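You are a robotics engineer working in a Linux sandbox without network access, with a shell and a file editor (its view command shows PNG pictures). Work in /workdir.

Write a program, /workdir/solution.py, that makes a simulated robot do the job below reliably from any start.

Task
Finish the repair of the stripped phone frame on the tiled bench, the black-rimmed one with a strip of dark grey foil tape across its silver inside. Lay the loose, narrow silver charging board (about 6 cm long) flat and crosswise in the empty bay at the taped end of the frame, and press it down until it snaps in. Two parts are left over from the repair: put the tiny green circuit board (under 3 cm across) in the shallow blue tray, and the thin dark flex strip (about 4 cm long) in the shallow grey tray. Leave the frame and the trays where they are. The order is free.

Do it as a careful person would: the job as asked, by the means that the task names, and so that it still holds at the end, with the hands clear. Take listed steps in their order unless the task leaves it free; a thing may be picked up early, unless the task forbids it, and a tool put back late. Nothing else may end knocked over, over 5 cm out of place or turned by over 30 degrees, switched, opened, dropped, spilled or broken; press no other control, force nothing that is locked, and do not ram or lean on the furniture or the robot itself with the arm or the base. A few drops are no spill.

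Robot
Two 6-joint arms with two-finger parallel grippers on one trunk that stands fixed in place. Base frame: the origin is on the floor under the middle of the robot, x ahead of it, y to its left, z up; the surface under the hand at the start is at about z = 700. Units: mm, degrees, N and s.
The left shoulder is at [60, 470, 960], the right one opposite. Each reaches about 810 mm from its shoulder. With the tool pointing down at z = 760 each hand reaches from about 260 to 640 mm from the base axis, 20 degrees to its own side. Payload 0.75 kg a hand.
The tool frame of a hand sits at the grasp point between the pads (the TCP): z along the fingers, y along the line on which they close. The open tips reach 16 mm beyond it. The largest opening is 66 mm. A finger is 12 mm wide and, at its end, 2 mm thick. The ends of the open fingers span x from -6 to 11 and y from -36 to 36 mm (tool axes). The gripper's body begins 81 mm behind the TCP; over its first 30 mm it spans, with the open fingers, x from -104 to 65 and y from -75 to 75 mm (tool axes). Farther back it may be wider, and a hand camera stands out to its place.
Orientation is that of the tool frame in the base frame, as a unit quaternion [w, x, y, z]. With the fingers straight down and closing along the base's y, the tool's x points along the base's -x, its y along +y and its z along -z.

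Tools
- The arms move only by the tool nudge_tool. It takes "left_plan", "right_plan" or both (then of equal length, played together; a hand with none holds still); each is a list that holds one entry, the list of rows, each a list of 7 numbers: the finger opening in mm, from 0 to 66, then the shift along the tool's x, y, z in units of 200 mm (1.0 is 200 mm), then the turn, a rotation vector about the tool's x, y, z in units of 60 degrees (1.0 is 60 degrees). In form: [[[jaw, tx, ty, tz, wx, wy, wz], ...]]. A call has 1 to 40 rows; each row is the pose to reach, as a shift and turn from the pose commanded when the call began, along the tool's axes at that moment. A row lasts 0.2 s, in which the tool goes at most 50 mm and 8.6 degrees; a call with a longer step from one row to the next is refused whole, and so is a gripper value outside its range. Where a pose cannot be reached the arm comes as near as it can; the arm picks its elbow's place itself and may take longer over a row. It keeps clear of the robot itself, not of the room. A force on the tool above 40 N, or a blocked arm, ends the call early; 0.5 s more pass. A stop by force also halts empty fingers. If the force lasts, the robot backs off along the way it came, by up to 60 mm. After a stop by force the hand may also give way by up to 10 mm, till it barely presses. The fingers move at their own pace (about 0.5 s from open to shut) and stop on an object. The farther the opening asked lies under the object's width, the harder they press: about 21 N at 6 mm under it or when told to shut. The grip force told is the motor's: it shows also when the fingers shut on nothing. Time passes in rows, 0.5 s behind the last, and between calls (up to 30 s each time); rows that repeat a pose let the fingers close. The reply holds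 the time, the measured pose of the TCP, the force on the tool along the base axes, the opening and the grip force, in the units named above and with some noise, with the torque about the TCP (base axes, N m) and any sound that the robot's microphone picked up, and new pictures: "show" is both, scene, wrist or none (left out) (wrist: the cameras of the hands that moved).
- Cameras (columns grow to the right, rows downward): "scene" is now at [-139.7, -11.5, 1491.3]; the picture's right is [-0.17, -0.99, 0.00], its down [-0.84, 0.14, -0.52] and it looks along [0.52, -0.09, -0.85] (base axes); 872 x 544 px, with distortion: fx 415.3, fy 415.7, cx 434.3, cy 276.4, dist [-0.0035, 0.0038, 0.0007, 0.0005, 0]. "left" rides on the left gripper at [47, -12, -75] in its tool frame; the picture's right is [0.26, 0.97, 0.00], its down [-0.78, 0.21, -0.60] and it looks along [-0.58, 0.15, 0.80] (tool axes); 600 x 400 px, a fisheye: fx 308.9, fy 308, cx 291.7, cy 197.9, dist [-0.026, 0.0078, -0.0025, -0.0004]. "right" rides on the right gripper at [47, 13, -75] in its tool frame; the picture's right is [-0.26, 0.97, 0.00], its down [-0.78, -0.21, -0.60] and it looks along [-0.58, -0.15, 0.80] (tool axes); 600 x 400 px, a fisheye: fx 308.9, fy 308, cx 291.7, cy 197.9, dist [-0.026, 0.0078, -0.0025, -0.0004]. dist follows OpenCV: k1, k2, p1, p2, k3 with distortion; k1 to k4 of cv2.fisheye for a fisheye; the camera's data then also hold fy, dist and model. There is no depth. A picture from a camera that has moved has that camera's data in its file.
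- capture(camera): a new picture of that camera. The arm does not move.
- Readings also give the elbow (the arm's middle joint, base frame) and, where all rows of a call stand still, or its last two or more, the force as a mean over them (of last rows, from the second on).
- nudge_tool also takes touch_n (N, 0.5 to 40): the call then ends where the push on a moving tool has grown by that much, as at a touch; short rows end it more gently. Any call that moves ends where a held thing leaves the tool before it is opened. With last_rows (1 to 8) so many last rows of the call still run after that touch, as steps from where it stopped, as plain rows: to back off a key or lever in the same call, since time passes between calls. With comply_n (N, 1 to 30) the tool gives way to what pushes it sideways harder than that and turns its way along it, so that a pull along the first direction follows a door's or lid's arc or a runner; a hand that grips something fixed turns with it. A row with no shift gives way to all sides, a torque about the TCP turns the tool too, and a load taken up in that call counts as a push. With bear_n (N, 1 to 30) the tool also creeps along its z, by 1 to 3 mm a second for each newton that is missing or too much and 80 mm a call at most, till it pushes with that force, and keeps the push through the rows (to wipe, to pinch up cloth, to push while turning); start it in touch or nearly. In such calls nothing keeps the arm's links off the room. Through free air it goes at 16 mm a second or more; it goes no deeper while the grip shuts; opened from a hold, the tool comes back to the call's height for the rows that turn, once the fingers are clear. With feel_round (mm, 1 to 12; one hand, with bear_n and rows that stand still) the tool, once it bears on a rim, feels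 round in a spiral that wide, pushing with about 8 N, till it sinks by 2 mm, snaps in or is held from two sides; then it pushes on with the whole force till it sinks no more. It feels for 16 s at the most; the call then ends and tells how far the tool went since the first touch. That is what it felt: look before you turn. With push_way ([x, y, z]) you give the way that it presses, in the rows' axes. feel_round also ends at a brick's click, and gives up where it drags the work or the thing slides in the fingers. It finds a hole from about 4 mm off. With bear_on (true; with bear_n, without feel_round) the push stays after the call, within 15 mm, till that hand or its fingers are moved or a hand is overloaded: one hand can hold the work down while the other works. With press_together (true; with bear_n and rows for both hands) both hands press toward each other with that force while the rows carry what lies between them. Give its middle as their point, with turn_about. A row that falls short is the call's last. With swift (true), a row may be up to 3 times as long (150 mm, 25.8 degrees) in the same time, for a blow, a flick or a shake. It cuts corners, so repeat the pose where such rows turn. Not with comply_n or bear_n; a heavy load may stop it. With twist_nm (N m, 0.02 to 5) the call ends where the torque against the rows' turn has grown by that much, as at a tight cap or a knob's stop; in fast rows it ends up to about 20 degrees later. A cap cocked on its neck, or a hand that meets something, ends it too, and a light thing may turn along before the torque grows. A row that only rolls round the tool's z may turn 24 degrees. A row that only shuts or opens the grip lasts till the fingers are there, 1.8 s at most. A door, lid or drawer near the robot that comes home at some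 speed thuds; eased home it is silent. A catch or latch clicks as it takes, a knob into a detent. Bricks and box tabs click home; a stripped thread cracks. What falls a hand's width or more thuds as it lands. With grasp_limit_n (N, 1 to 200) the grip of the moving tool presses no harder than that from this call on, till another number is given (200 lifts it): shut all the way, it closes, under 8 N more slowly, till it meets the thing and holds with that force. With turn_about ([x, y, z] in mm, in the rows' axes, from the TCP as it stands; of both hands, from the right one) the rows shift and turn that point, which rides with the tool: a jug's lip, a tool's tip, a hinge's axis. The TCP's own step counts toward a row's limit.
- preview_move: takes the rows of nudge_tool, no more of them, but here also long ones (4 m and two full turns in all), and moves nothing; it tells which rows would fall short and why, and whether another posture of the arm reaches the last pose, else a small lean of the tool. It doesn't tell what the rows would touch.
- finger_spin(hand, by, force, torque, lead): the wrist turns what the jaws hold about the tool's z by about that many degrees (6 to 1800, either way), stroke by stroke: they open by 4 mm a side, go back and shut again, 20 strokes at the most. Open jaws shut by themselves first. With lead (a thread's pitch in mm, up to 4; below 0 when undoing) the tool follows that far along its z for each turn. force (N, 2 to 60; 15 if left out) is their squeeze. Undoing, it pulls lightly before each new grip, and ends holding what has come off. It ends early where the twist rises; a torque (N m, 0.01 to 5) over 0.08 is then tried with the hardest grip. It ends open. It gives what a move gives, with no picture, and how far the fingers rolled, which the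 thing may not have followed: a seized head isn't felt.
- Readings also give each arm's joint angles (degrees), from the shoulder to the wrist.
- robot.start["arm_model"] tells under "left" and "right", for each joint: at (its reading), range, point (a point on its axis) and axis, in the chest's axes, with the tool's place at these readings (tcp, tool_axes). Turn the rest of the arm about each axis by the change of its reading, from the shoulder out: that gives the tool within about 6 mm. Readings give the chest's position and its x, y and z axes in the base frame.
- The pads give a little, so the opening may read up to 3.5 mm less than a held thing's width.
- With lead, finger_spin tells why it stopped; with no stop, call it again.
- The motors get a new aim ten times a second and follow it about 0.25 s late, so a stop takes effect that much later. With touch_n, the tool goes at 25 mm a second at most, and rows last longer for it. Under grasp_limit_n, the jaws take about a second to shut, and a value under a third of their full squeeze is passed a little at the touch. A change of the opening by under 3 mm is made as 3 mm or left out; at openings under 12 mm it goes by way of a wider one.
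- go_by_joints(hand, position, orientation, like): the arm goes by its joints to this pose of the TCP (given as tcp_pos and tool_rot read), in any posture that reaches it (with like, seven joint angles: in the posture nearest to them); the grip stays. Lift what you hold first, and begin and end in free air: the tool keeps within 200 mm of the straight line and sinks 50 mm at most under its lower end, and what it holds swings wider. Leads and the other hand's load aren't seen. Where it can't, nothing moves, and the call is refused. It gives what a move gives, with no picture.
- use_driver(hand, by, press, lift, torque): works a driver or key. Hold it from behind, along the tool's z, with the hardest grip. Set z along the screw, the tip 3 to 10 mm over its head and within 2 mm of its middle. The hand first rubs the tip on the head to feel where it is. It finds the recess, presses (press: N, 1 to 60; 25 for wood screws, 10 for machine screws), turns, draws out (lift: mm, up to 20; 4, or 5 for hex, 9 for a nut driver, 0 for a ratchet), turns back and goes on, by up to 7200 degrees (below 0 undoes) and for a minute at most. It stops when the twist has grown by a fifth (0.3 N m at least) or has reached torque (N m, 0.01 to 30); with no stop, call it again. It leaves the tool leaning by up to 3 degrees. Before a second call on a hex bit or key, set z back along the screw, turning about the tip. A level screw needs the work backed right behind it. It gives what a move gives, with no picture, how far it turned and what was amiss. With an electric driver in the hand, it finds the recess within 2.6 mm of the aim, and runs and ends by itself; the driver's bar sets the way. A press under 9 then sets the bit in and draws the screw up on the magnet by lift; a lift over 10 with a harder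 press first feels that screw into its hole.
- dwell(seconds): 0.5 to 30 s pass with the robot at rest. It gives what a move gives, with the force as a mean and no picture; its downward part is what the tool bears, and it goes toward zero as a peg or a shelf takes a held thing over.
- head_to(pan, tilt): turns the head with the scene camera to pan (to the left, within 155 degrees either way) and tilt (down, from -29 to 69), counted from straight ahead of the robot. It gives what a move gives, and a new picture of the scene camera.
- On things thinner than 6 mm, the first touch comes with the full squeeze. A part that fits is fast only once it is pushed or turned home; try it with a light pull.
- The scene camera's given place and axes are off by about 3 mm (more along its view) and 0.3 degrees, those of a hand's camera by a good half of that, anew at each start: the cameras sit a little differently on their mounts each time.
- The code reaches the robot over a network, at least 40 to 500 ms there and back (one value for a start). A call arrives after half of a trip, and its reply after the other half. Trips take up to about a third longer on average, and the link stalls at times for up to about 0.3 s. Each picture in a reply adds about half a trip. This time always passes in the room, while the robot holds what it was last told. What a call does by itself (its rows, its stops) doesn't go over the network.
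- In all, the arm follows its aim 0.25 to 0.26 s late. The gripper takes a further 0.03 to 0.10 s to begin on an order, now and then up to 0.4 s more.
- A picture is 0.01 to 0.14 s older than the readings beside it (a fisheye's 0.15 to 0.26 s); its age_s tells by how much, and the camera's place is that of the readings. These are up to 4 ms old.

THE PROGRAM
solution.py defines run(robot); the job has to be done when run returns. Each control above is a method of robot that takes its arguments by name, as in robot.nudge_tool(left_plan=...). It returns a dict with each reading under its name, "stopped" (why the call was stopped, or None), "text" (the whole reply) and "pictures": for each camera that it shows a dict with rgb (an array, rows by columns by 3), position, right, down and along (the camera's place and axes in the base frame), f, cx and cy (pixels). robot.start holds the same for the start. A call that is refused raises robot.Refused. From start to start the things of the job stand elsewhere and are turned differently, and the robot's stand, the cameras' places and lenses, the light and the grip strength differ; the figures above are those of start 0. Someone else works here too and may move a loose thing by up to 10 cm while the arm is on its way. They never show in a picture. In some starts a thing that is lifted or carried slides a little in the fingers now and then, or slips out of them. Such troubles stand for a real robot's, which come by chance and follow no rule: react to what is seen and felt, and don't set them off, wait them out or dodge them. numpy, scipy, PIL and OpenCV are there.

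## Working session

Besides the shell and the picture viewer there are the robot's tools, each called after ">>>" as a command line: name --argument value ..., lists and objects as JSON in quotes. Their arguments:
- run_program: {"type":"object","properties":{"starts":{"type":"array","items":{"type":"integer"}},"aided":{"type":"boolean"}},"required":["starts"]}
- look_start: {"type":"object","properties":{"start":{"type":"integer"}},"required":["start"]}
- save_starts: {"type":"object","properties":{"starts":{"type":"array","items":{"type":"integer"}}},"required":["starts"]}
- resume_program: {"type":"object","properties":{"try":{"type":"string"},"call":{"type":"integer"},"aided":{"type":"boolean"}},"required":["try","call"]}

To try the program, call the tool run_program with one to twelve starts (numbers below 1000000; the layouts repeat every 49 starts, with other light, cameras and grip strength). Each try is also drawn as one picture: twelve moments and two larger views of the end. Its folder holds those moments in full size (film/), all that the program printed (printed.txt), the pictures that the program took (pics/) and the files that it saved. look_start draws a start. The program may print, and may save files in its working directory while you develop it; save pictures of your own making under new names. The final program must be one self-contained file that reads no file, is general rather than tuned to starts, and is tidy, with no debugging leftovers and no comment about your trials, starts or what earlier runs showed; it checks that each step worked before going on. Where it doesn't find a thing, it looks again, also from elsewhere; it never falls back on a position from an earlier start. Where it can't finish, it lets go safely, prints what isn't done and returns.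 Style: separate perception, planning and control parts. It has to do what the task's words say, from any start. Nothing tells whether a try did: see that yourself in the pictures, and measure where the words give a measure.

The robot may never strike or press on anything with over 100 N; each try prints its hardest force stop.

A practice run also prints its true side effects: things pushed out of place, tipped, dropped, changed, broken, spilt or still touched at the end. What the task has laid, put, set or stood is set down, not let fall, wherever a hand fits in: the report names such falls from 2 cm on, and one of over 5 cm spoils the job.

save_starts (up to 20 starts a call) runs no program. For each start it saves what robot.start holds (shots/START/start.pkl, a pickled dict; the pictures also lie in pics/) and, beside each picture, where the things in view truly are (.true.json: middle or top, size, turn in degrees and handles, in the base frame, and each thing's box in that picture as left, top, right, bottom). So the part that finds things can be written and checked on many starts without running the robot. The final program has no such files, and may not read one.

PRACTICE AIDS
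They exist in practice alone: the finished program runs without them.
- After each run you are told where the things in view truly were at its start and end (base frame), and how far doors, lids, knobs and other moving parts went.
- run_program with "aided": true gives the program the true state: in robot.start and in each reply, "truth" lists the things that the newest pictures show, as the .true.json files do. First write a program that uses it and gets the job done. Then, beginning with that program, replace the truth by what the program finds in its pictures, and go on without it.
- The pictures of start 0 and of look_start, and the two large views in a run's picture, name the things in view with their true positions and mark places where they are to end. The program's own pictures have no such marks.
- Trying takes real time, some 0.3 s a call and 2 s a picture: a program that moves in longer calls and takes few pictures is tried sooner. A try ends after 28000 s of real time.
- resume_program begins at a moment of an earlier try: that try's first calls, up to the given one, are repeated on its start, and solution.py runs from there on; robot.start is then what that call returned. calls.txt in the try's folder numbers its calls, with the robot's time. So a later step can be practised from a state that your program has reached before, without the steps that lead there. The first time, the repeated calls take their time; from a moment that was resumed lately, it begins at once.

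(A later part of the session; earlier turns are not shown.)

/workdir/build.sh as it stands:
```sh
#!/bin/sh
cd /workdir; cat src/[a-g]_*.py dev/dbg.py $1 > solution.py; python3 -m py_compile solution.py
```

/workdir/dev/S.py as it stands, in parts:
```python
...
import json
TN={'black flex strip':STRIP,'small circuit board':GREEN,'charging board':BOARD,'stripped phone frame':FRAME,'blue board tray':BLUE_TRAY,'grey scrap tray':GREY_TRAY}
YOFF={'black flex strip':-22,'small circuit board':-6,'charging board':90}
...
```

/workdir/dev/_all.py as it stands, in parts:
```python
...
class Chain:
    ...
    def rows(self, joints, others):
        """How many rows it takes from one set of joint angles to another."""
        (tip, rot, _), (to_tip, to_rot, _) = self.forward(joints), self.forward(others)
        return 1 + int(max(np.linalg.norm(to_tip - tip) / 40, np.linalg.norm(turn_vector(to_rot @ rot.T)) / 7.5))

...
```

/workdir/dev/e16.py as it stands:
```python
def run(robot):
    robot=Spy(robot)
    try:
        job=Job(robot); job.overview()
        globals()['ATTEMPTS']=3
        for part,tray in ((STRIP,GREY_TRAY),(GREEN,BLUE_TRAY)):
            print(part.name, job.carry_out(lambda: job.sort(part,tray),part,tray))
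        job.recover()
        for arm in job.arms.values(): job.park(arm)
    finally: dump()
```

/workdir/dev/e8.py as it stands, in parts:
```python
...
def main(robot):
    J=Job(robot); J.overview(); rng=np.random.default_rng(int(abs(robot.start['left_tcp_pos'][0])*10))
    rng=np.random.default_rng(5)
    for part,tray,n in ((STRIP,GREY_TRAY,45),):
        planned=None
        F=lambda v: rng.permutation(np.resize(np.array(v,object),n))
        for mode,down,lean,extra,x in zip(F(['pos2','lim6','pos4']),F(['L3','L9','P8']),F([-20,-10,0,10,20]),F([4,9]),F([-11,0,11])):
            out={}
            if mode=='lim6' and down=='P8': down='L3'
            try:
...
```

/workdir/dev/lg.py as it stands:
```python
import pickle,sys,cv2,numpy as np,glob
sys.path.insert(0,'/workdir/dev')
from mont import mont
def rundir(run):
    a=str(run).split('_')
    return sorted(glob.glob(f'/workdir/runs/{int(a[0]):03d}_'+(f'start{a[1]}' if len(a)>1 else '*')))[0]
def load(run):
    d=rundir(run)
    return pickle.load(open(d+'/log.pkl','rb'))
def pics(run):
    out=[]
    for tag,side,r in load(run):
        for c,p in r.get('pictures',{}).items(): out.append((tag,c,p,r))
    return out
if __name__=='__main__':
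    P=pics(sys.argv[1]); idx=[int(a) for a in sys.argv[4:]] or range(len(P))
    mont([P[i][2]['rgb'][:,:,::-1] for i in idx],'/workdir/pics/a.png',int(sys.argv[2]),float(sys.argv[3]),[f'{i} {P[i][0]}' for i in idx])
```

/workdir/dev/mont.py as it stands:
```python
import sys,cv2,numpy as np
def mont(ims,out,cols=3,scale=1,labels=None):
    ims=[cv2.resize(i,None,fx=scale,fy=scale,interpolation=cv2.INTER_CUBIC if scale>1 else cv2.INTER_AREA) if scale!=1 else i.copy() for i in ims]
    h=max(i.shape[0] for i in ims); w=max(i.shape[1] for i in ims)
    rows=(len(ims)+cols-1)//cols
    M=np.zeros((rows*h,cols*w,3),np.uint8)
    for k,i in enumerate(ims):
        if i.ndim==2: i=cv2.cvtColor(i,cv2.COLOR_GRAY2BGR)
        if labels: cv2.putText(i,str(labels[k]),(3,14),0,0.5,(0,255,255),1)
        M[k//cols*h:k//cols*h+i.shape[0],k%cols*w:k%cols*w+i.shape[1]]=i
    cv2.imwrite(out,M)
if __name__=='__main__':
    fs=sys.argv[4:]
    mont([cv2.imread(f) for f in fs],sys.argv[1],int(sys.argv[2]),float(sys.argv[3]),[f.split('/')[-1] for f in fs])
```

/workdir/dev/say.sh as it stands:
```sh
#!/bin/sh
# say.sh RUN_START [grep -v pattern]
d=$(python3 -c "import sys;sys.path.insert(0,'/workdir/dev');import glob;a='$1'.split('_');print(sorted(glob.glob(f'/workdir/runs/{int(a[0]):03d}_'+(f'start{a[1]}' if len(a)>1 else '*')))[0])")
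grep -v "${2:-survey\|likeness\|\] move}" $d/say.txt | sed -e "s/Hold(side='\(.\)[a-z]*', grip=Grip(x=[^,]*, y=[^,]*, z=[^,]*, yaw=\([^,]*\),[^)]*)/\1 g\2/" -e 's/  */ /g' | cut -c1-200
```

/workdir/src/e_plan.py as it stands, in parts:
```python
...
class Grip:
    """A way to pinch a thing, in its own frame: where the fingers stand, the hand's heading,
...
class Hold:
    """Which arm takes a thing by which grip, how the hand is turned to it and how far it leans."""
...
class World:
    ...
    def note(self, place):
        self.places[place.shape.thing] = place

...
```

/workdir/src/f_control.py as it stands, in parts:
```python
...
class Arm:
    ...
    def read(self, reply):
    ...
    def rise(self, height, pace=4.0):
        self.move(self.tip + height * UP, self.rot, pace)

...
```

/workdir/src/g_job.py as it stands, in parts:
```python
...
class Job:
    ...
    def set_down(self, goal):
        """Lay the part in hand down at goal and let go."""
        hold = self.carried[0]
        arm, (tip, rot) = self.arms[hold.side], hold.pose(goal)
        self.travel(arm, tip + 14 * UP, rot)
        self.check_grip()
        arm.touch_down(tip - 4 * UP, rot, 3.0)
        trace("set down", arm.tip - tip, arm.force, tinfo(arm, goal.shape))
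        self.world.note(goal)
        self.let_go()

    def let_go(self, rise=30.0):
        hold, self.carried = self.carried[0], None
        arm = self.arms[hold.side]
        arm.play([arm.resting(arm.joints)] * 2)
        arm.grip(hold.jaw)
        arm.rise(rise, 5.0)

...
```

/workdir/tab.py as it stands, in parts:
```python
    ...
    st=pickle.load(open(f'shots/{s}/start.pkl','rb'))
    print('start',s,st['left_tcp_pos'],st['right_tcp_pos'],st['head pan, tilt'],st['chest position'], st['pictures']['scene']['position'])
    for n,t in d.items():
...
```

```bash
cd /workdir; cat > dev/mv.py <<'E'
# when did things move
from S import *
L=load(sys.argv[1]); last={}
for i,(n,kw,r) in enumerate(L):
    for t in r.get('truth',[]):
        if t['name'] in ('blue board tray','grey scrap tray','stripped phone frame','empty red can'):
            c=(*t['centre'],t['yaw'])
            if t['name'] in last and np.abs(np.subtract(c,last[t['name']])).max()>0.9: print(i+1,t['name'],last[t['name']],'->',c,'L',r['left_tcp_pos'],'R',r['right_tcp_pos'])
            last[t['name']]=c
E
cd dev; python3 mv.py 27_1; python3 mv.py 27_6; cd ..; dev/say.sh 27_1 'survey\|likeness\|locate\|settled' | cut -c1-150 | tail -22
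```

```text
62 grey scrap tray (479.0, -368.0, 712.0, -150.0) -> (480.0, -368.0, 712.0, -150.0) L [383.5, 259.3, 1061.3] R [464.6, -359.5, 716.9]
64 grey scrap tray (480.0, -368.0, 712.0, -150.0) -> (481.0, -372.0, 712.0, -150.0) L [383.6, 259.3, 1061.3] R [464.7, -358.8, 717.3]
124 blue board tray (500.0, 170.0, 712.0, -90.0) -> (501.0, 169.0, 712.0, -90.0) L [501.8, 175.1, 717.0] R [383.4, -260.0, 1057.9]
126 blue board tray (501.0, 169.0, 712.0, -90.0) -> (497.0, 171.0, 712.0, -90.0) L [501.8, 175.0, 717.4] R [383.4, -260.0, 1057.9]
[111] shoved green board(245.8,121.0,179.2) err(-1.2,1.0,0)
[112] move left [252.65 121. 716. ] miss [-1.09 0.31 -0.05]
[113] edge 0.85 235.44 0.8 240.65 -0.0
[113] saw green board(246.1,121.0,179.1) err(-0.9,1.0,0)
[113] edge 0.85 235.44 0.8 240.65 -0.0
[113] EDGE 240.65 lean -12.0 inside 5.46 T(247.0,120.0,701.0,y179,t0)
[114] move left [233.25 122.47 706.02] miss [ 0.96 -0.98 -0.9 ]
[117] move left [233.25 122.47 698.32] miss [-0.63 0.11 -0.06]
[117] BITE [ 0.63 -0.11 -0.24 -0.17 -0.17 -0.09] [-2.9 5.4 0.1] T(247.0,120.0,701.0,y179,t0)
[118] grip 22.4 8.8 T(247.0,120.0,701.0,y179,t0)
[119] move left [233.52 122.17 705.02] miss [ 0.23 0.11 -2.41]
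[120] move left [263.8 122.47 708.02] miss [ 0.59 -0.92 -0.59]
[120] grip 22.4 8.2 T(278.0,119.0,710.0,y179,t0)
[121] move left [264.38 121.53 735. ] miss [ 0.19 0.11 -1.65]
[122] move left [497.5 169.47 735. ] miss [ 1. -0.78 -0.06]
[123] move left [497.5 169.47 717.02] miss [ 0.02 -0.41 0.63]
[123] grip 22.4 8.6 T(505.0,181.0,720.0,y-120,t1)
[124] set down [ 1.16 -0.42 0.62] [-2.47 0.95 4.72] T(506.0,180.0,706.0,y-120,t1)
[127] move left [498.66 168.94 734.04] miss [-0.22 0.01 -1.4 ]
[128] saw green board(504.5,180.4,239.7) err(-0.5,-0.6,1)
[129] move left [498.31 169.52 870. ] miss [-1.24 0.01 -0.35]
[130] move left [ 380. 260. 1040.] miss [-0.53 0.62 0.76]
```

```bash
cd /workdir; python3 - <<'E'
def sub(path, old, new, count=1):
    s=open(path).read(); assert old in s,(path,old); open(path,'w').write(s.replace(old,new,count))
sub('src/g_job.py','''        self.world.note(goal)
        self.let_go()
''','''        arm.rise(2.0, 1.0)   # so that the opening fingers do not drag a tray along
        self.world.note(goal)
        self.let_go()
''')
E
cat > dev/say.sh <<'E'
#!/bin/sh
# say.sh RUN_START [grep -v pattern]
d=$(python3 -c "import glob;a='$1'.split('_');print(sorted(glob.glob(f'/workdir/runs/{int(a[0]):03d}_'+(f'start{a[1]}' if len(a)>1 else '*')))[0])")
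grep -v "${2:-survey\|likeness\|\] move\|locate\|settled\|creep\|\] edge\|\] down}" $d/say.txt | sed -e 's/np.float64(\([^)]*\))/\1/g' -e 's/\([0-9]\.[0-9]\)[0-9]\{3,\}/\1/g' -e "s/Hold(side='\(.\)[a-z]*', grip=Grip(x=[^,]*, y=[^,]*, z=[^,]*, yaw=\([^,]*\), width=\([^,]*\),[^)]*)/\1 g\2 w\3/" -e 's/  */ /g' | cut -c1-170
E
dev/say.sh 27_6 | grep -v 'saw\|touch z' | head -50; ./build.sh dev/e16.py
```

```text
[11] SHOVE r g-0.5 w5.8, flip=0.0, lean=0.0) flex strip(384.8,-195.5,185.0)
[24] shoved flex strip(384.8,-195.5,185.4) err(0.8,0.5,6)
[25] SHOVE r g-179.5 w0.0, flip=0, lean=-12) flex strip(280.8,-225.7,179.6)
[36] shoved flex strip(280.5,-225.6,179.5) err(-2.5,-2.6,1)
[38] EDGE 239.92 lean -12.0 inside 42.23 T(283.0,-223.0,701.0,y179,t0)
[38] SHOVE r g-178.5 w0.0, flip=0.0, lean=-12.0) flex strip(256.9,-225.2,178.5)
[47] shoved flex strip(256.6,-225.2,178.5) err(-2.4,-2.2,-0)
[48] EDGE 241.71 lean -12.0 inside 15.8 T(259.0,-223.0,701.0,y179,t0)
[48] SHOVE r g-178.0 w0.0, flip=0.0, lean=-12.0) flex strip(250.7,-225.3,178.0)
[55] shoved flex strip(250.7,-224.5,178.0) err(-1.3,-2.5,-1)
[56] EDGE 240.37 lean -12.0 inside 11.12 T(252.0,-222.0,701.0,y179,t0)
[59] BITE [ 0.39 -0.26 -0.14 -0.01 -0.11 0.27] [ 1.8 3.4 -2.3] T(252.0,-222.0,701.0,y179,t0)
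[60] grip 5.0 7.2 T(253.0,-222.0,701.0,y-180,t0)
[62] grip 5.0 7.7 T(276.0,-222.0,710.0,y-179,t0)
[65] grip 5.0 7.6 T(473.0,-362.0,717.0,y-176,t2)
[66] set down [0.64 0.39 1.45] [-6.14 -1.61 11.19] T(474.0,-362.0,706.0,y-176,t1)
[75] SHOVE l g0.0 w22.6, flip=180.0, lean=0.0) green board(315.2,154.5,188.0)
[85] shoved green board(315.2,154.5,188.4) err(-13.8,4.5,55)
[86] SHOVE l g0.0 w22.6, flip=180.0, lean=0.0) green board(328.8,155.9,188.0)
[97] shoved green board(328.8,155.9,188.1) err(-5.2,1.9,16)
[98] SHOVE l g0.0 w22.6, flip=0.0, lean=0.0) green board(332.9,155.5,188.0)
[109] shoved green board(332.9,155.5,188.1) err(-1.1,1.5,9)
[110] SHOVE l g-182.2 w0.0, flip=0, lean=-12) green board(276.4,154.4,182.3)
[119] shoved green board(276.6,154.3,182.1) err(-2.4,0.3,3)
[121] EDGE 239.97 lean -12.0 inside 37.34 T(279.0,154.0,701.0,y179,t0)
[121] SHOVE l g-179.4 w0.0, flip=0.0, lean=-12.0) green board(253.2,154.1,179.4)
[130] shoved green board(253.1,154.1,179.4) err(-1.9,0.1,0)
[131] EDGE 240.4 lean -12.0 inside 13.35 T(255.0,154.0,701.0,y179,t0)
[131] SHOVE l g-178.9 w0.0, flip=0.0, lean=-12.0) green board(245.6,153.6,178.9)
[141] shoved green board(245.8,153.4,178.9) err(-1.2,0.4,-0)
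[143] EDGE 239.97 lean -12.0 inside 5.95 T(247.0,153.0,701.0,y179,t0)
[147] BITE [-0.38 0.33 -0.41 0.07 -0.04 -0.09] [-1.8 1.2 0.1] T(247.0,153.0,701.0,y179,t0)
[148] grip 22.2 10.6 T(247.0,153.0,701.0,y-180,t0)
[150] grip 22.2 10.8 T(277.0,154.0,709.0,y-180,t0)
[153] grip 22.2 10.9 T(504.0,181.0,720.0,y-119,t1)
[154] set down [ 1.25 -1.34 0.24] [-2.76 1.49 6.08] T(505.0,180.0,705.0,y-119,t1)
```

>>> run_program --starts '[14,19,0]' --aided true

```text
start 14: the program ran to its end; ended at 489 s after 204 calls; force stops 0; side effects: none; picture: runs/028_start14/film.png
truly, at the start (base frame, mm): stripped phone frame middle [354.0, -51.0, 703.0], turned -159.0 degrees; small circuit board middle [262.0, 240.0, 701.0], turned -28.0 degrees; board tray top [453.0, 138.0, 702.0], turned 89.0 degrees; black flex strip middle [276.0, -140.0, 701.0], turned -164.0 degrees; scrap tray top [425.0, -277.0, 702.0], turned -110.0 degrees; blue board tray middle [453.0, 138.0, 712.0], turned 89.0 degrees; charging board middle [320.0, 80.0, 702.0], turned -90.0 degrees; foil tape strip middle [384.0, -23.0, 702.0], turned -159.0 degrees; grey scrap tray middle [425.0, -277.0, 712.0], turned -110.0 degrees; foil tape tail middle [391.0, -41.0, 702.0], turned to -0.2 degrees (shut 0.0, open 100.0); foil tape tail middle [397.0, -56.0, 702.0], turned to 0.2 degrees (shut 0.0, open 100.0); empty red can middle [516.0, 404.0, 768.0], turned -132.0 degrees; white backlight panel middle [617.0, 276.0, 713.0], turned -128.0 degrees; small ivory phone shell middle [629.0, 251.0, 709.0], turned -95.0 degrees; black phone back cover middle [659.0, 217.0, 702.0], turned -52.0 degrees; half-peeled display middle [642.0, 304.0, 712.0], turned -122.0 degrees
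truly, at the end (base frame, mm): stripped phone frame middle [354.0, -51.0, 703.0], turned -159.0 degrees; small circuit board middle [462.0, 137.0, 703.0], turned -145.0 degrees; board tray top [453.0, 138.0, 702.0], turned 89.0 degrees; black flex strip middle [429.0, -278.0, 703.0], turned -146.0 degrees; scrap tray top [425.0, -277.0, 702.0], turned -110.0 degrees; empty red can middle [516.0, 404.0, 768.0], turned -132.0 degrees; grey scrap tray middle [425.0, -277.0, 712.0], turned -110.0 degrees; blue board tray middle [453.0, 138.0, 712.0], turned 89.0 degrees; gold phone back cover middle [759.0, -268.0, 961.0], turned -147.0 degrees; dark phone frame middle [771.0, -292.0, 955.0], turned -152.0 degrees; charging board middle [320.0, 80.0, 702.0], turned -90.0 degrees; foil tape tail middle [397.0, -56.0, 702.0], turned to 0.2 degrees (shut 0.0, open 100.0); white backlight panel middle [617.0, 276.0, 713.0], turned -128.0 degrees; foil tape tail middle [391.0, -41.0, 702.0], turned to -0.2 degrees (shut 0.0, open 100.0); small ivory phone shell middle [629.0, 251.0, 709.0], turned -95.0 degrees; foil tape strip middle [384.0, -23.0, 702.0], turned -159.0 degrees
truly, parts that move: foil tape tail turns from 0 (shut) to 100 (open) degrees: -0.2 at the start, -0.2 to -0.2 on the way, -0.2 at the end; foil tape tail turns from 0 (shut) to 100 (open) degrees: 0.2 at the start, 0.2 to 0.2 on the way, 0.2 at the end; curved tweezers arm turns from 0 (shut) to 4 (open) degrees: -0 at the start, -0 to -0 on the way, -0 at the end; near board catch slides from 0 (shut) to 1 (open) mm: -0 at the start, -0 to -0 on the way, -0 at the end; far board catch slides from 0 (shut) to 1 (open) mm: -0 at the start, -0 to -0 on the way, -0 at the end
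flex strip None
green board None

start 19: the program ran to its end; ended at 509 s after 219 calls; force stops 0; side effects: none; picture: runs/028_start19/film.png
truly, at the start (base frame, mm): stripped phone frame middle [413.0, -134.0, 703.0], turned -38.0 degrees; small circuit board middle [260.0, 66.0, 701.0], turned -81.0 degrees; board tray top [419.0, 192.0, 702.0], turned 82.0 degrees; black flex strip middle [272.0, -266.0, 701.0], turned 36.0 degrees; scrap tray top [455.0, -350.0, 702.0], turned -109.0 degrees; grey scrap tray middle [455.0, -350.0, 712.0], turned -109.0 degrees; charging board middle [320.0, 30.0, 702.0], turned -90.0 degrees; foil tape strip middle [373.0, -123.0, 702.0], turned -38.0 degrees; foil tape tail middle [385.0, -108.0, 702.0], turned to -0.2 degrees (shut 0.0, open 100.0); blue board tray middle [419.0, 192.0, 712.0], turned 82.0 degrees; foil tape tail middle [395.0, -95.0, 702.0], turned to 0.2 degrees (shut 0.0, open 100.0); gold phone back cover middle [759.0, -318.0, 961.0], turned -147.0 degrees; dark phone frame middle [771.0, -342.0, 955.0], turned -152.0 degrees; empty red can middle [516.0, 354.0, 768.0], turned -132.0 degrees; curved tweezers arm middle [781.0, -125.0, 956.0], turned to -0.0 degrees (shut 0.0, open 4.0); curved tweezers middle [784.0, -136.0, 951.0], turned -55.0 degrees
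truly, at the end (base frame, mm): stripped phone frame middle [413.0, -134.0, 703.0], turned -38.0 degrees; small circuit board middle [423.0, 199.0, 703.0], turned -173.0 degrees; board tray top [419.0, 192.0, 702.0], turned 82.0 degrees; black flex strip middle [451.0, -348.0, 703.0], turned 14.0 degrees; scrap tray top [455.0, -350.0, 702.0], turned -109.0 degrees; empty red can middle [516.0, 354.0, 768.0], turned -132.0 degrees; blue board tray middle [419.0, 192.0, 712.0], turned 82.0 degrees; grey scrap tray middle [455.0, -350.0, 712.0], turned -109.0 degrees; foil tape strip middle [373.0, -123.0, 702.0], turned -38.0 degrees; foil tape tail middle [385.0, -108.0, 702.0], turned to -0.2 degrees (shut 0.0, open 100.0); gold phone back cover middle [759.0, -318.0, 961.0], turned -147.0 degrees; foil tape tail middle [395.0, -95.0, 702.0], turned to 0.2 degrees (shut 0.0, open 100.0); dark phone frame middle [771.0, -342.0, 955.0], turned -152.0 degrees; white backlight panel middle [617.0, 226.0, 713.0], turned -128.0 degrees; white tablet back cover middle [631.0, 272.0, 707.0], turned -89.0 degrees; small ivory phone shell middle [629.0, 201.0, 709.0], turned -95.0 degrees
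truly, parts that move: foil tape tail turns from 0 (shut) to 100 (open) degrees: -0.2 at the start, -0.2 to -0.2 on the way, -0.2 at the end; foil tape tail turns from 0 (shut) to 100 (open) degrees: 0.2 at the start, 0.2 to 0.2 on the way, 0.2 at the end; curved tweezers arm turns from 0 (shut) to 4 (open) degrees: -0 at the start, -0 to -0 on the way, -0 at the end; far board catch slides from 0 (shut) to 1 (open) mm: -0 at the start, -0 to -0 on the way, -0 at the end; near board catch slides from 0 (shut) to 1 (open) mm: -0 at the start, -0 to -0 on the way, -0 at the end
flex strip None
green board None

start 0: the program ran to its end; ended at 599 s after 226 calls; force stops 1, the hardest at 40 N; side effects: flex cable tipped; picture: runs/028_start0/film.png
truly, at the start (base frame, mm): stripped phone frame middle [500.0, 3.0, 703.0], turned -2.0 degrees; small circuit board middle [363.0, 246.0, 701.0], turned -124.0 degrees; board tray top [494.0, 214.0, 702.0], turned -76.0 degrees; black flex strip middle [433.0, -221.0, 701.0], turned 90.0 degrees; scrap tray top [589.0, -258.0, 702.0], turned 62.0 degrees; charging board middle [470.0, 80.0, 702.0], turned -90.0 degrees; blue board tray middle [494.0, 214.0, 712.0], turned -76.0 degrees; foil tape tail middle [463.0, 24.0, 702.0], turned to 0.2 degrees (shut 0.0, open 100.0); foil tape tail middle [462.0, 8.0, 702.0], turned to -0.2 degrees (shut 0.0, open 100.0); foil tape strip middle [461.0, -11.0, 702.0], turned -2.0 degrees; grey scrap tray middle [589.0, -258.0, 712.0], turned 62.0 degrees; empty red can middle [666.0, 404.0, 768.0], turned -132.0 degrees
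truly, at the end (base frame, mm): stripped phone frame middle [500.0, 3.0, 703.0], turned -2.0 degrees; small circuit board middle [485.0, 228.0, 703.0], turned -173.0 degrees; board tray top [494.0, 214.0, 702.0], turned -76.0 degrees; black flex strip middle [578.0, -256.0, 703.0], turned -141.0 degrees; scrap tray top [591.0, -257.0, 702.0], turned 62.0 degrees; blue board tray middle [494.0, 214.0, 712.0], turned -76.0 degrees; charging board middle [470.0, 80.0, 702.0], turned -90.0 degrees; grey scrap tray middle [591.0, -257.0, 712.0], turned 62.0 degrees; empty red can middle [666.0, 404.0, 768.0], turned -132.0 degrees; foil tape tail middle [463.0, 24.0, 702.0], turned to 0.2 degrees (shut 0.0, open 100.0); foil tape strip middle [461.0, -11.0, 702.0], turned -2.0 degrees; foil tape tail middle [462.0, 8.0, 702.0], turned to -0.2 degrees (shut 0.0, open 100.0)
truly, parts that move: foil tape tail turns from 0 (shut) to 100 (open) degrees: 0.2 at the start, 0.2 to 0.2 on the way, 0.2 at the end; foil tape tail turns from 0 (shut) to 100 (open) degrees: -0.2 at the start, -0.2 to -0.2 on the way, -0.2 at the end; near board catch slides from 0 (shut) to 1 (open) mm: -0 at the start, -0 to -0 on the way, -0 at the end; far board catch slides from 0 (shut) to 1 (open) mm: -0 at the start, -0 to -0 on the way, -0 at the end
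flex strip None
green board None
```

```bash
cd /workdir; dev/say.sh 28_0 | grep -v 'touch z' | head -75
```

```text
[11] saw flex strip(434.6,-223.4,66.8) err(1.6,-2.4,-1)
[11] SHOVE r g-0.5 w5.8, flip=0.0, lean=0.0) flex strip(434.6,-223.4,-5.0)
[13] saw flex strip(433.6,-219.7,66.9) err(0.6,1.3,-1)
[18] STOPPED stopped in row 8 (right hand): the force on the tool passed its limit at 40 N (the readings are from after the stop); the commanded pose is now the measured 
[19] TROUBLE Trouble('the right arm was stopped: stopped in row 8 (right hand): the force on the tool passed its limit at 40 N (the readings are from after the stop); the
[23] found flex strip(446.1,-218.7,48.2) err(5.1,-2.7,44) VARIANT
[25] saw flex strip(443.7,-218.8,48.1) err(2.7,-2.8,44) VARIANT
[25] SHOVE r g0.5 w5.8, flip=0.0, lean=0.0) flex strip(443.7,-218.8,-5.0)
[27] saw flex strip(442.3,-214.8,48.5) err(1.3,1.2,45) VARIANT
[36] shoved flex strip(443.7,-218.8,-4.6) err(0.7,-2.8,18) VARIANT
[37] saw flex strip(443.8,-215.4,21.9) err(0.8,0.6,45) VARIANT
[37] SHOVE r g0.5 w5.8, flip=0.0, lean=0.0) flex strip(443.8,-215.4,-5.0)
[39] saw flex strip(444.1,-215.5,22.0) err(1.1,0.5,45) VARIANT
[50] shoved flex strip(443.8,-215.4,-4.9) err(0.8,0.6,42) VARIANT
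[51] saw flex strip(443.7,-215.1,-1.9) err(0.7,0.9,45) VARIANT
[51] SHOVE r g1.8 w0.0, flip=0, lean=-12) flex strip(381.1,-225.1,-1.9)
[53] saw flex strip(444.3,-217.8,-2.3) err(1.3,-1.8,45) VARIANT
[60] shoved flex strip(381.0,-225.2,-2.3) err(0.0,-2.2,45) VARIANT
[62] saw flex strip(381.7,-225.2,-1.9) err(0.7,-2.2,45) VARIANT
[62] EDGE 340.33 lean -12.0 inside 41.41 T(381.0,-223.0,701.0,y-47,t180)
[62] SHOVE r g1.9 w0.0, flip=0.0, lean=-12.0) flex strip(357.3,-225.2,-1.9)
[70] shoved flex strip(356.8,-225.4,-1.9) err(-0.2,-2.4,45) VARIANT
[71] saw flex strip(357.6,-224.9,-1.9) err(0.6,-1.9,45) VARIANT
[71] EDGE 340.33 lean -12.0 inside 17.25 T(357.0,-223.0,701.0,y-47,t180)
[71] SHOVE r g1.9 w0.0, flip=0.0, lean=-12.0) flex strip(349.3,-224.9,-1.9)
[79] shoved flex strip(348.5,-225.3,-1.9) err(-0.5,-2.3,45) VARIANT
[81] saw flex strip(348.8,-225.1,-2.3) err(-0.2,-2.1,45) VARIANT
[81] EDGE 339.9 lean -12.0 inside 8.88 T(349.0,-223.0,701.0,y-47,t180)
[87] BITE [ 0.16 -0.01 -0.14 0.01 -0.03 -0.03] [-2.2 -1.5 -2.1] T(349.0,-223.0,701.0,y-47,t180)
[88] grip 5.8 9.1 T(349.0,-223.0,701.0,y-45,t180)
[90] grip 5.8 8.7 T(374.0,-223.0,710.0,y-45,t180)
[93] grip 5.8 8.9 T(577.0,-257.0,720.0,y-162,t178)
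[94] set down [1.77 0.94 1.96] [6.86 2.92 4.68] T(579.0,-257.0,705.0,y-162,t178)
[99] saw flex strip(576.8,-254.4,240.8) err(-1.2,1.6,44) VARIANT
[104] TROUBLE Lost('the green board is not where it was')
[111] found green board(389.4,186.4,236.6) err(0.4,0.4,8)
[113] saw green board(390.1,179.8,236.8) err(1.1,-6.2,8)
[115] saw green board(388.6,180.1,229.3) err(-0.4,-5.9,0)
[115] EDGE 339.33 lean -12.0 inside 49.28 T(389.0,186.0,701.0,y-131,t0)
[115] SHOVE l g0.0 w22.6, flip=0.0, lean=0.0) green board(388.7,174.2,161.0)
[119] saw green board(388.8,184.3,229.2) err(-0.2,-1.7,0)
[135] shoved green board(388.7,174.2,160.9) err(-6.3,-1.8,-19)
[139] saw green board(393.7,170.6,180.1) err(-1.3,-5.4,0)
[139] EDGE 340.2 lean -12.0 inside 53.52 T(395.0,176.0,701.0,y-180,t0)
[139] SHOVE l g-180.1 w0.0, flip=0, lean=-12) green board(376.2,170.6,180.1)
[142] saw green board(393.1,170.6,179.5) err(-1.9,-5.4,-0)
[157] shoved green board(376.3,170.9,179.5) err(-1.7,-5.1,-0)
[160] saw green board(377.1,170.4,179.6) err(-0.9,-5.6,-0)
[160] EDGE 340.2 lean -12.0 inside 36.92 T(378.0,176.0,701.0,y-180,t0)
[160] SHOVE l g-179.5 w0.0, flip=0.0, lean=-12.0) green board(353.4,170.4,179.6)
[174] shoved green board(352.8,170.8,179.6) err(-2.2,-5.2,-0)
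[177] saw green board(353.6,170.4,179.6) err(-1.4,-5.6,-0)
[177] EDGE 340.2 lean -12.0 inside 13.43 T(355.0,176.0,701.0,y-180,t0)
[177] SHOVE l g-179.6 w0.0, flip=0.0, lean=-12.0) green board(345.4,170.4,179.6)
[192] shoved green board(344.4,171.1,179.6) err(-1.6,-4.9,-0)
[195] saw green board(345.3,170.4,179.6) err(-0.7,-5.6,-0)
[195] EDGE 339.77 lean -12.0 inside 5.51 T(346.0,176.0,701.0,y-180,t0)
[211] BITE [-0.62 -0.6 0.06 -0.17 0.01 -0.15] [-2. 0.6 -1. ] T(346.0,176.0,701.0,y-180,t0)
[212] grip 22.4 8.3 T(347.0,176.0,701.0,y179,t0)
[214] grip 22.4 8.1 T(377.0,177.0,710.0,y179,t0)
[217] grip 22.4 8.4 T(488.0,227.0,720.0,y-179,t1)
[218] set down [ 2.43 1.25 -1.07] [ 3.04 -1.22 5.3 ] T(488.0,227.0,706.0,y-180,t1)
[225] saw green board(482.5,222.4,180.1) err(-2.5,-5.6,-1)
```

```bash
cd /workdir; dev/say.sh 28_0 survey | sed -n 8,30p; cat > dev/calls.py <<'E'
from S import *
L=load(sys.argv[1]); side=sys.argv[2]
for i in range(int(sys.argv[3]),int(sys.argv[4])):
    n,kw,r=L[i]; rows=(kw or {}).get(side+'_plan',[[]])[0]
    t=[x for x in r.get('truth',[]) if x['name']==(sys.argv[5] if len(sys.argv)>5 else 'black flex strip')]
    print(i+1,n[:5],len(rows),rows[-1][0] if rows else '',r[side+'_tcp_pos'],'F',r[side+'_force'],'g',r[side+'_finger_gap'],r[side+'_finger_force'],t and (t[0]['centre'],t[0]['yaw'],t[0]['tilt']),r.get('heard'),(r.get('stopped') or '')[:50])
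E
cd dev; python3 calls.py 28_0 right 12 21; python3 - <<'E'
from S import *
L=load('28_0'); print(L[17][2]['text'][:900]); print(np.array(L[17][1]['right_plan'][0])*[1,200,200,200,60,60,60])
E
```

```text
[11] locate 0 flex strip(434.6,-223.4,66.8) seen 1.0 matched 0.85 [ 2.21 0.01 -0.09] [0.83 2.36 2.6 ]
[11] saw flex strip(434.6,-223.4,66.8) err(1.6,-2.4,-1)
[11] SHOVE r g-0.5 w5.8, flip=0.0, lean=0.0) flex strip(434.6,-223.4,-5.0)
[12] move right [ 434.65 -223.38 714. ] miss [ 0.34 0.91 -0.1 ]
[13] likeness flex strip [(0.94, 434, -219, 68), (0.71, 437, -213, 248), (0.59, 438, -210, 68), (0.58, 441, -204, 248)]
[13] locate 0 flex strip(433.6,-219.7,66.9) seen 1.0 matched 0.85 [ 1.45 -0.13 -0.42] [0.58 1.03 1.77]
[13] saw flex strip(433.6,-219.7,66.9) err(0.6,1.3,-1)
[14] move right [ 433.62 -219.73 706. ] miss [-0.96 0.97 -0.34]
[15] settled 1 [ 0.12 -0.16 -0.75 0.03 -0.06 -0.07]
[16] down [ 0.09 -0.76 1.16] [-0.12 -0.01 -0.09] [-0.74 -0.53 7.68]
[18] STOPPED stopped in row 8 (right hand): the force on the tool passed its limit at 40 N (the readings are from after the stop); the commanded pose is now the measured 
[19] TROUBLE Trouble('the right arm was stopped: stopped in row 8 (right hand): the force on the tool passed its limit at 40 N (the readings are from after the stop); the
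[20] move right [ 437.1 -219.63 720.82] miss [ 0.01 -0.6 -1.2 ]
[21] move right [ 437.12 -220.25 770. ] miss [ 0.23 -1.51 -1.27]
[22] move right [ 400.39 -241.99 790. ] miss [ 0.55 -0.29 -0.14]
[23] likeness flex strip [(0.76, 448, -218, 49), (0.74, 452, -214, 229), (0.66, 440, -227, 49), (0.63, 444, -223, 229)]
[23] locate 0 flex strip(444.7,-219.8,49.2) seen 1.0 matched 0.69 [ 1.48 -0.4 0.29] [1.39 1.1 1.35]
[23] likeness flex strip [(0.95, 447, -219, 49), (0.94, 447, -219, 229), (0.71, 455, -210, 229), (0.7, 455, -210, 49)]
[23] locate 1 flex strip(446.1,-218.7,48.2) seen 1.0 matched 0.9 [ 1.62 -0.19 0.16] [1.37 1.11 1.14]
[23] found flex strip(446.1,-218.7,48.2) err(5.1,-2.7,44) VARIANT
[24] move right [ 446.07 -218.7 745. ] miss [ 0.34 -0.46 1.14]
[25] likeness flex strip [(0.76, 444, -218, 49), (0.74, 443, -220, 229), (0.66, 451, -211, 229), (0.66, 339, -332, 268)]
[25] locate 0 flex strip(443.4,-218.8,49.2) seen 1.0 matched 0.6 [ 2.51 -0.2 0.34] [0.8 1.19 1.15]
13 nudge 1 66.0 [436.3, -219.1, 727.7] F [8.4, 5.7, -2.4] g 66.0 0.1 ([433.0, -221.0, 701.0], 90.0, 0) None 
14 nudge 7 14.8 [434.3, -215.3, 720.2] F [0.6, 1.2, -1.7] g 14.6 0.0 ([433.0, -221.0, 701.0], 90.0, 0) None 
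15 nudge 7 14.8 [435.1, -216.1, 720.3] F [3.8, 3.2, -1.4] g 14.6 0.0 ([433.0, -221.0, 701.0], 90.0, 0) None 
16 nudge 10 14.8 [435.3, -217.0, 715.7] F [1.2, 1.9, 6.7] g 13.9 0.1 ([433.0, -221.0, 701.0], 90.0, 0) None 
17 nudge 4 7.8 [436.6, -216.2, 715.6] F [1.4, 0.8, 4.5] g 8.0 0.0 ([434.0, -222.0, 701.0], 92.0, 0) None 
18 nudge 20 7.8 [439.6, -216.4, 716.4] F [6.4, 3.6, -1.7] g 8.2 0.0 ([441.0, -216.0, 701.0], 26.0, 180) None stopped in row 8 (right hand): the force on the to
19 go_by 0  [439.3, -216.7, 715.4] F [-0.8, 0.3, 7.5] g 8.2 0.2 ([441.0, -216.0, 701.0], 26.0, 180) None 
20 nudge 10 7.8 [439.3, -217.3, 734.2] F [5.7, 3.3, -3.6] g 8.2 0.1 ([441.0, -216.0, 701.0], 26.0, 180) None 
21 nudge 8 7.8 [439.6, -218.8, 783.3] F [-0.8, -1.6, -2.4] g 8.2 0.0 ([441.0, -216.0, 701.0], 26.0, 180) None 
time: 51.7
left_tcp_pos: [384.7, 260.5, 1058.7]
left_tool_rot: [0.002, -0.001, 1.0, -0.001]
left_force: [3.5, -0.8, 2.5]
left_moment: [0.2, 0.26, 0.0]
left_finger_gap: 66.0
left_finger_force: 0.0
left_joint angles: [32.8, 5.1, 0.0, 84.0, 0.0, 90.7, 32.9]
left_elbow: [132.0, 423.1, 1254.0]
right_tcp_pos: [439.6, -216.4, 716.4]
right_tool_rot: [0.002, -0.462, 0.887, 0.005]
right_force: [6.4, 3.6, -1.7]
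right_moment: [0.05, 0.01, -0.07]
right_finger_gap: 8.2
right_finger_force: 0.0
right_joint angles: [33.5, 43.8, 0.0, 93.1, 0.7, 42.8, -22.1]
right_elbow: [268.9, -332.0, 1135.0]
right joints allow a turn about the tool's z of: [190.0, -150.0]
chest position: [0.1, 0.0, 960.1]
chest axes: [[1.0, 0.0, 0.0], [0.0, 1.0, 0.0], [0.0, 0.0, 1.0]]
head pan, tilt: [0.0, 54.0]
stops so far: 1, the hardest at 40 N
stopped in row 8 (right hand): the force on the tool passed its limit at 40 N (the readin
[[  7.8   -1.04  -1.55  -3.84   0.18  -0.49  -0.07]
 [  7.8   -1.04  -1.55  -3.84   0.18  -0.49  -0.07]
 [  7.8    1.1   -1.31   2.16  -0.15   0.11   0.09]
 [  7.8    1.9   -1.63   3.76  -0.23   0.29   4.92]
 [  7.8    2.18  -2.02   3.86  -0.22   0.33   9.71]
 [  7.8    2.49  -2.4    3.96  -0.21   0.36  14.49]
 [  7.8    2.82  -2.78   4.07  -0.2    0.4   19.28]
 [  7.8    3.44  -2.98   4.31  -0.2    0.47  24.07]
 [  7.8    7.86  -0.61   6.69  -0.4    1.14  28.86]
 [  7.8    8.56  -0.74   6.96  -0.37   1.23  33.65]
 [  7.8    8.96  -1.09   7.06  -0.32   1.27  38.44]
 [  7.8    7.07  -2.97   2.79  -0.11   0.65  43.22]
 [  7.8    4.11  -5.56  -4.06   0.1   -0.3   48.01]
 [  7.8    1.87  -7.66 -10.21   0.21  -1.09  52.79]
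 [  7.8    2.38  -7.92 -10.1    0.17  -1.07  57.58]
 [  7.8    2.89  -8.16  -9.98   0.14  -1.06  62.37]
 [  7.8    3.43  -8.37  -9.87   0.11  -1.04  67.16]
 [  7.8    3.97  -8.56  -9.76   0.07  -1.02  71.94]
 [  7.8    3.97  -8.56  -9.76   0.07  -1.02  71.94]
 [  7.8    3.97  -8.56  -9.76   0.07  -1.02  71.94]]
```

```bash
cd /workdir; for s in 14 19; do dev/say.sh 28_$s | grep -v 'touch z\|saw\|SHOVE.*w0.0' | cut -c1-120; done
```

```text
[14] EDGE 190.01 lean -39.0 inside 28.52 T(220.0,-195.0,701.0,y176,t0)
[22] shoved flex strip(238.8,-158.1,174.7) err(-1.2,6.9,-1)
[25] EDGE 190.02 lean -39.0 inside 49.24 T(240.0,-165.0,701.0,y176,t0)
[31] shoved flex strip(207.2,-158.4,174.7) err(-0.8,5.6,-1)
[34] EDGE 190.46 lean -39.0 inside 17.24 T(208.0,-164.0,701.0,y176,t0)
[41] shoved flex strip(199.7,-157.2,175.2) err(-0.3,6.8,-1)
[44] EDGE 190.9 lean -39.0 inside 8.5 T(200.0,-164.0,701.0,y176,t0)
[53] BITE [ 0.35 -0.18 0.49 -0.01 -0.07 0. ] [-2.7 -2.8 0. ] T(200.0,-164.0,701.0,y176,t0)
[54] grip 4.8 12.0 T(200.0,-162.0,701.0,y-178,t2)
[56] grip 4.8 12.1 T(266.0,-163.0,711.0,y-178,t1)
[59] grip 4.8 11.8 T(429.0,-276.0,727.0,y-171,t25)
[60] set down [-0.71 0.06 -1.48] [-8.64 -3.46 8.69] T(428.0,-277.0,712.0,y-171,t25)
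[72] SHOVE l g0.0 w22.6, flip=0.0, lean=0.0) green board(268.6,248.6,268.8)
[84] shoved green board(268.6,248.6,268.8) err(4.6,9.6,-11)
[87] SHOVE l g0.0 w22.6, flip=180.0, lean=0.0) green board(271.6,241.0,161.0)
[110] shoved green board(271.6,241.0,161.2) err(-7.4,11.0,-84)
[111] SHOVE l g0.0 w22.6, flip=180.0, lean=0.0) green board(284.6,232.8,161.0)
[129] shoved green board(284.6,232.8,161.2) err(9.6,3.8,9)
[130] SHOVE l g0.0 w22.6, flip=180.0, lean=0.0) green board(275.4,239.0,188.0)
[139] shoved green board(275.4,239.0,187.9) err(0.4,9.0,14)
[150] shoved green board(239.4,227.3,181.1) err(-0.6,5.3,7)
[152] EDGE 191.93 lean -37.0 inside 49.34 T(240.0,222.0,701.0,y174,t0)
[159] shoved green board(204.6,221.2,173.6) err(0.6,-0.8,-0)
[162] EDGE 193.26 lean -36.0 inside 12.57 T(204.0,222.0,701.0,y174,t0)
[169] shoved green board(198.5,220.1,173.2) err(2.5,-0.9,-1)
[172] EDGE 194.58 lean -36.0 inside 3.66 T(196.0,221.0,701.0,y174,t0)
[181] shoved green board(199.3,219.7,173.4) err(2.3,-1.3,-1)
[184] EDGE 192.8 lean -35.0 inside 6.08 T(197.0,221.0,701.0,y174,t0)
[189] BITE [ 0.39 -0.68 -0.48 -0.1 -0.01 -0.09] [ 2.4 -1.7 -1.5] T(197.0,221.0,701.0,y174,t0)
[190] grip 22.3 15.5 T(197.0,222.0,701.0,y171,t0)
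[192] grip 22.3 15.3 T(265.0,221.0,710.0,y171,t0)
[195] grip 22.3 15.1 T(462.0,137.0,729.0,y-152,t21)
[196] set down [-0.78 0.09 -3.3 ] [-12.68 8.38 2.99] T(461.0,137.0,710.0,y-151,t21)
[11] SHOVE r g-0.5 w5.8, flip=0.0, lean=0.0) flex strip(271.9,-265.3,-5.0)
[24] shoved flex strip(271.9,-265.3,-5.5) err(0.9,-3.3,-10)
[34] shoved flex strip(234.3,-262.7,3.2) err(1.3,2.3,-2)
[36] EDGE 192.52 lean -39.0 inside 42.7 T(233.0,-265.0,701.0,y5,t0)
[44] shoved flex strip(209.5,-261.4,3.6) err(2.5,2.6,-1)
[45] EDGE 192.08 lean -36.0 inside 17.31 T(207.0,-264.0,701.0,y5,t0)
[53] shoved flex strip(200.3,-261.2,3.8) err(2.3,2.8,-1)
[55] EDGE 191.63 lean -36.0 inside 8.83 T(198.0,-264.0,701.0,y5,t0)
[58] BITE [ 0.43 0.21 0.14 -0. -0.13 -0.13] [ 2.7 3.6 -2.4] T(198.0,-264.0,701.0,y5,t0)
[59] grip 5.6 13.4 T(198.0,-266.0,701.0,y1,t0)
[61] grip 5.6 14.0 T(263.0,-265.0,710.0,y1,t0)
[64] grip 5.6 13.8 T(452.0,-346.0,725.0,y-3,t21)
[65] set down [-0.9 0.2 -1.46] [-8.34 -1.73 6.36] T(451.0,-347.0,711.0,y-2,t21)
[87] shoved green board(306.0,99.5,274.9) err(0.0,-1.5,2)
[88] SHOVE l g0.0 w22.6, flip=180.0, lean=0.0) green board(309.2,89.8,161.0)
[99] shoved green board(309.2,89.8,160.2) err(-14.8,-1.2,-92)
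[109] shoved green board(304.7,100.5,253.0) err(-0.3,-2.5,2)
[110] SHOVE l g0.0 w22.6, flip=180.0, lean=0.0) green board(306.9,92.2,161.0)
[121] shoved green board(306.9,92.2,161.0) err(-9.1,0.2,-79)
[122] SHOVE l g0.0 w22.6, flip=180.0, lean=0.0) green board(315.6,84.6,161.0)
[142] shoved green board(315.6,84.6,160.7) err(-8.4,-0.4,-64)
[143] SHOVE l g0.0 w22.6, flip=0.0, lean=0.0) green board(323.1,78.2,162.7)
[155] shoved green board(323.1,78.2,163.0) err(-6.9,-0.8,-25)
[156] SHOVE l g0.0 w22.6, flip=0.0, lean=0.0) green board(328.0,76.0,161.0)
[166] shoved green board(328.0,76.0,160.7) err(-2.0,-2.0,-21)
[178] shoved green board(240.1,45.6,183.3) err(-2.9,-4.4,1)
[181] EDGE 190.31 lean -37.0 inside 51.83 T(243.0,50.0,701.0,y-178,t0)
[188] shoved green board(203.2,43.6,182.1) err(-0.8,-5.4,0)
[191] EDGE 192.12 lean -37.0 inside 13.28 T(204.0,49.0,701.0,y-178,t0)
[198] shoved green board(196.5,41.4,181.9) err(0.5,-6.6,1)
[201] EDGE 191.66 lean -36.0 inside 4.77 T(196.0,48.0,701.0,y-179,t0)
[204] BITE [-0.28 0.78 -0.12 0.1 0.07 -0.14] [ 3.3 -5.8 -2.3] T(196.0,48.0,701.0,y-179,t0)
[205] grip 22.2 12.0 T(196.0,48.0,701.0,y-178,t0)
[207] grip 22.2 12.6 T(261.0,47.0,709.0,y-178,t2)
[210] grip 22.2 13.1 T(423.0,199.0,725.0,y-179,t19)
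[211] set down [ 0.76 -1.14 -3.54] [-3.79 2.27 1.51] T(422.0,198.0,707.0,y-179,t19)
```

```bash
cd /workdir/dev; python3 calls.py 28_0 right 27 35 | cut -c1-130;python3 calls.py 28_0 right 41 48 | cut -c1-130; cd ..; for r in 27_1 27_6 28_0 28_14 28_19; do dev/say.sh $r 'survey' | grep 'SHOVE\|\] down' | awk '/SHOVE/{w=$5} /down/{print w, $0}' | sed -e 's/\[ /[/g' | awk '{printf "%s:%s ", $1,$6}'; echo; done
```

```text
28 nudge 7 14.8 [442.7, -212.3, 720.8] F [-7.8, -5.5, -1.5] g 14.5 0.1 ([441.0, -216.0, 701.0], 26.0, 180) None 
29 nudge 7 14.8 [444.1, -211.3, 721.0] F [10.0, 6.5, -1.8] g 14.5 0.1 ([441.0, -216.0, 701.0], 26.0, 180) None 
30 nudge 7 14.8 [444.3, -212.2, 720.6] F [5.7, 2.5, -1.7] g 14.5 0.0 ([441.0, -216.0, 701.0], 26.0, 180) None 
31 nudge 10 14.8 [444.8, -212.3, 715.6] F [-10.3, -6.3, 6.8] g 14.3 0.0 ([441.0, -216.0, 701.0], 26.0, 180) None 
32 nudge 4 7.8 [445.6, -212.2, 715.7] F [-2.4, -2.2, 5.4] g 8.5 0.0 ([442.0, -216.0, 701.0], 26.0, 180) None 
33 nudge 16 7.8 [447.1, -219.2, 716.6] F [3.6, 3.2, -4.6] g 8.2 0.1 ([443.0, -216.0, 701.0], -1.0, 180) None 
34 nudge 2 7.8 [446.8, -218.7, 716.6] F [-1.8, -1.3, -0.5] g 8.2 0.0 ([443.0, -216.0, 701.0], -1.0, 180) None 
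35 nudge 4 14.8 [447.2, -219.6, 716.6] F [5.1, 2.5, -0.7] g 15.1 0.1 ([443.0, -216.0, 701.0], -1.0, 180) None 
42 nudge 7 14.8 [447.7, -213.0, 722.1] F [-3.3, -1.9, -2.0] g 14.5 0.2 ([443.0, -216.0, 701.0], -1.0, 180) None 
43 nudge 7 14.8 [447.7, -213.1, 722.0] F [1.6, 1.5, -1.3] g 14.5 0.0 ([443.0, -216.0, 701.0], -1.0, 180) None 
44 nudge 7 14.8 [447.9, -213.7, 721.8] F [-8.4, -5.5, 0.9] g 14.5 0.0 ([443.0, -216.0, 701.0], -1.0, 180) None 
45 nudge 10 14.8 [447.9, -213.8, 715.5] F [1.8, 0.9, 3.9] g 14.6 0.4 ([443.0, -216.0, 701.0], -1.0, 180) None 
46 nudge 4 7.8 [448.1, -214.2, 715.4] F [2.9, 0.8, 3.0] g 7.1 0.1 ([444.0, -217.0, 701.0], -1.0, 180) None 
47 nudge 11 7.8 [448.5, -215.3, 715.3] F [-1.9, -1.3, 10.1] g 7.0 0.0 ([443.0, -216.0, 701.0], -24.0, 180) None 
48 nudge 2 7.8 [448.1, -214.8, 715.5] F [-4.4, -3.0, -0.4] g 7.1 0.9 [] None 
w5.8,:0.34] w0.0,:-0.83] w0.0,:-0.38] w0.0,:-0.37] w22.6,:0.05] w0.0,:-0.38] w0.0,:0.34] w0.0,:0.19] 
w5.8,:1.41] w0.0,:0.3 w0.0,:-0.26] w0.0,:0.31] w22.6,:-0.51] w22.6,:-0.52] w22.6,:-0.19] w0.0,:-0.38] w0.0,:-0.29] w0.0,:-0.21] 
w5.8,:1.16] w5.8,:0.89] w5.8,:-0.37] w0.0,:-0.67] w0.0,:-0.86] w0.0,:-0.21] w22.6,:-0.83] w0.0,:0.01] w0.0,:-0.48] w0.0,:-0.5 
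w0.0,:-0.3 w0.0,:0.66] w0.0,:0.4 w22.6,:-0.32] w22.6,:-0.53] w22.6,:-0.24] w22.6,:-0.4 w0.0,:-0.49] w0.0,:0.84] w0.0,:0. w0.0,:0.13] 
w5.8,:-1.37] w0.0,:0.2 w0.0,:-0.56] w0.0,:-0.17] w0.0,:-0.64] w22.6,:-0.56] w0.0,:-0.26] w22.6,:-0.46] w22.6,:-0.8] w22.6,:-0.86] w22.6,:-0.7 w0.0,:-0.53] w0.0,:1.31] w0.0,:0.12] 
```

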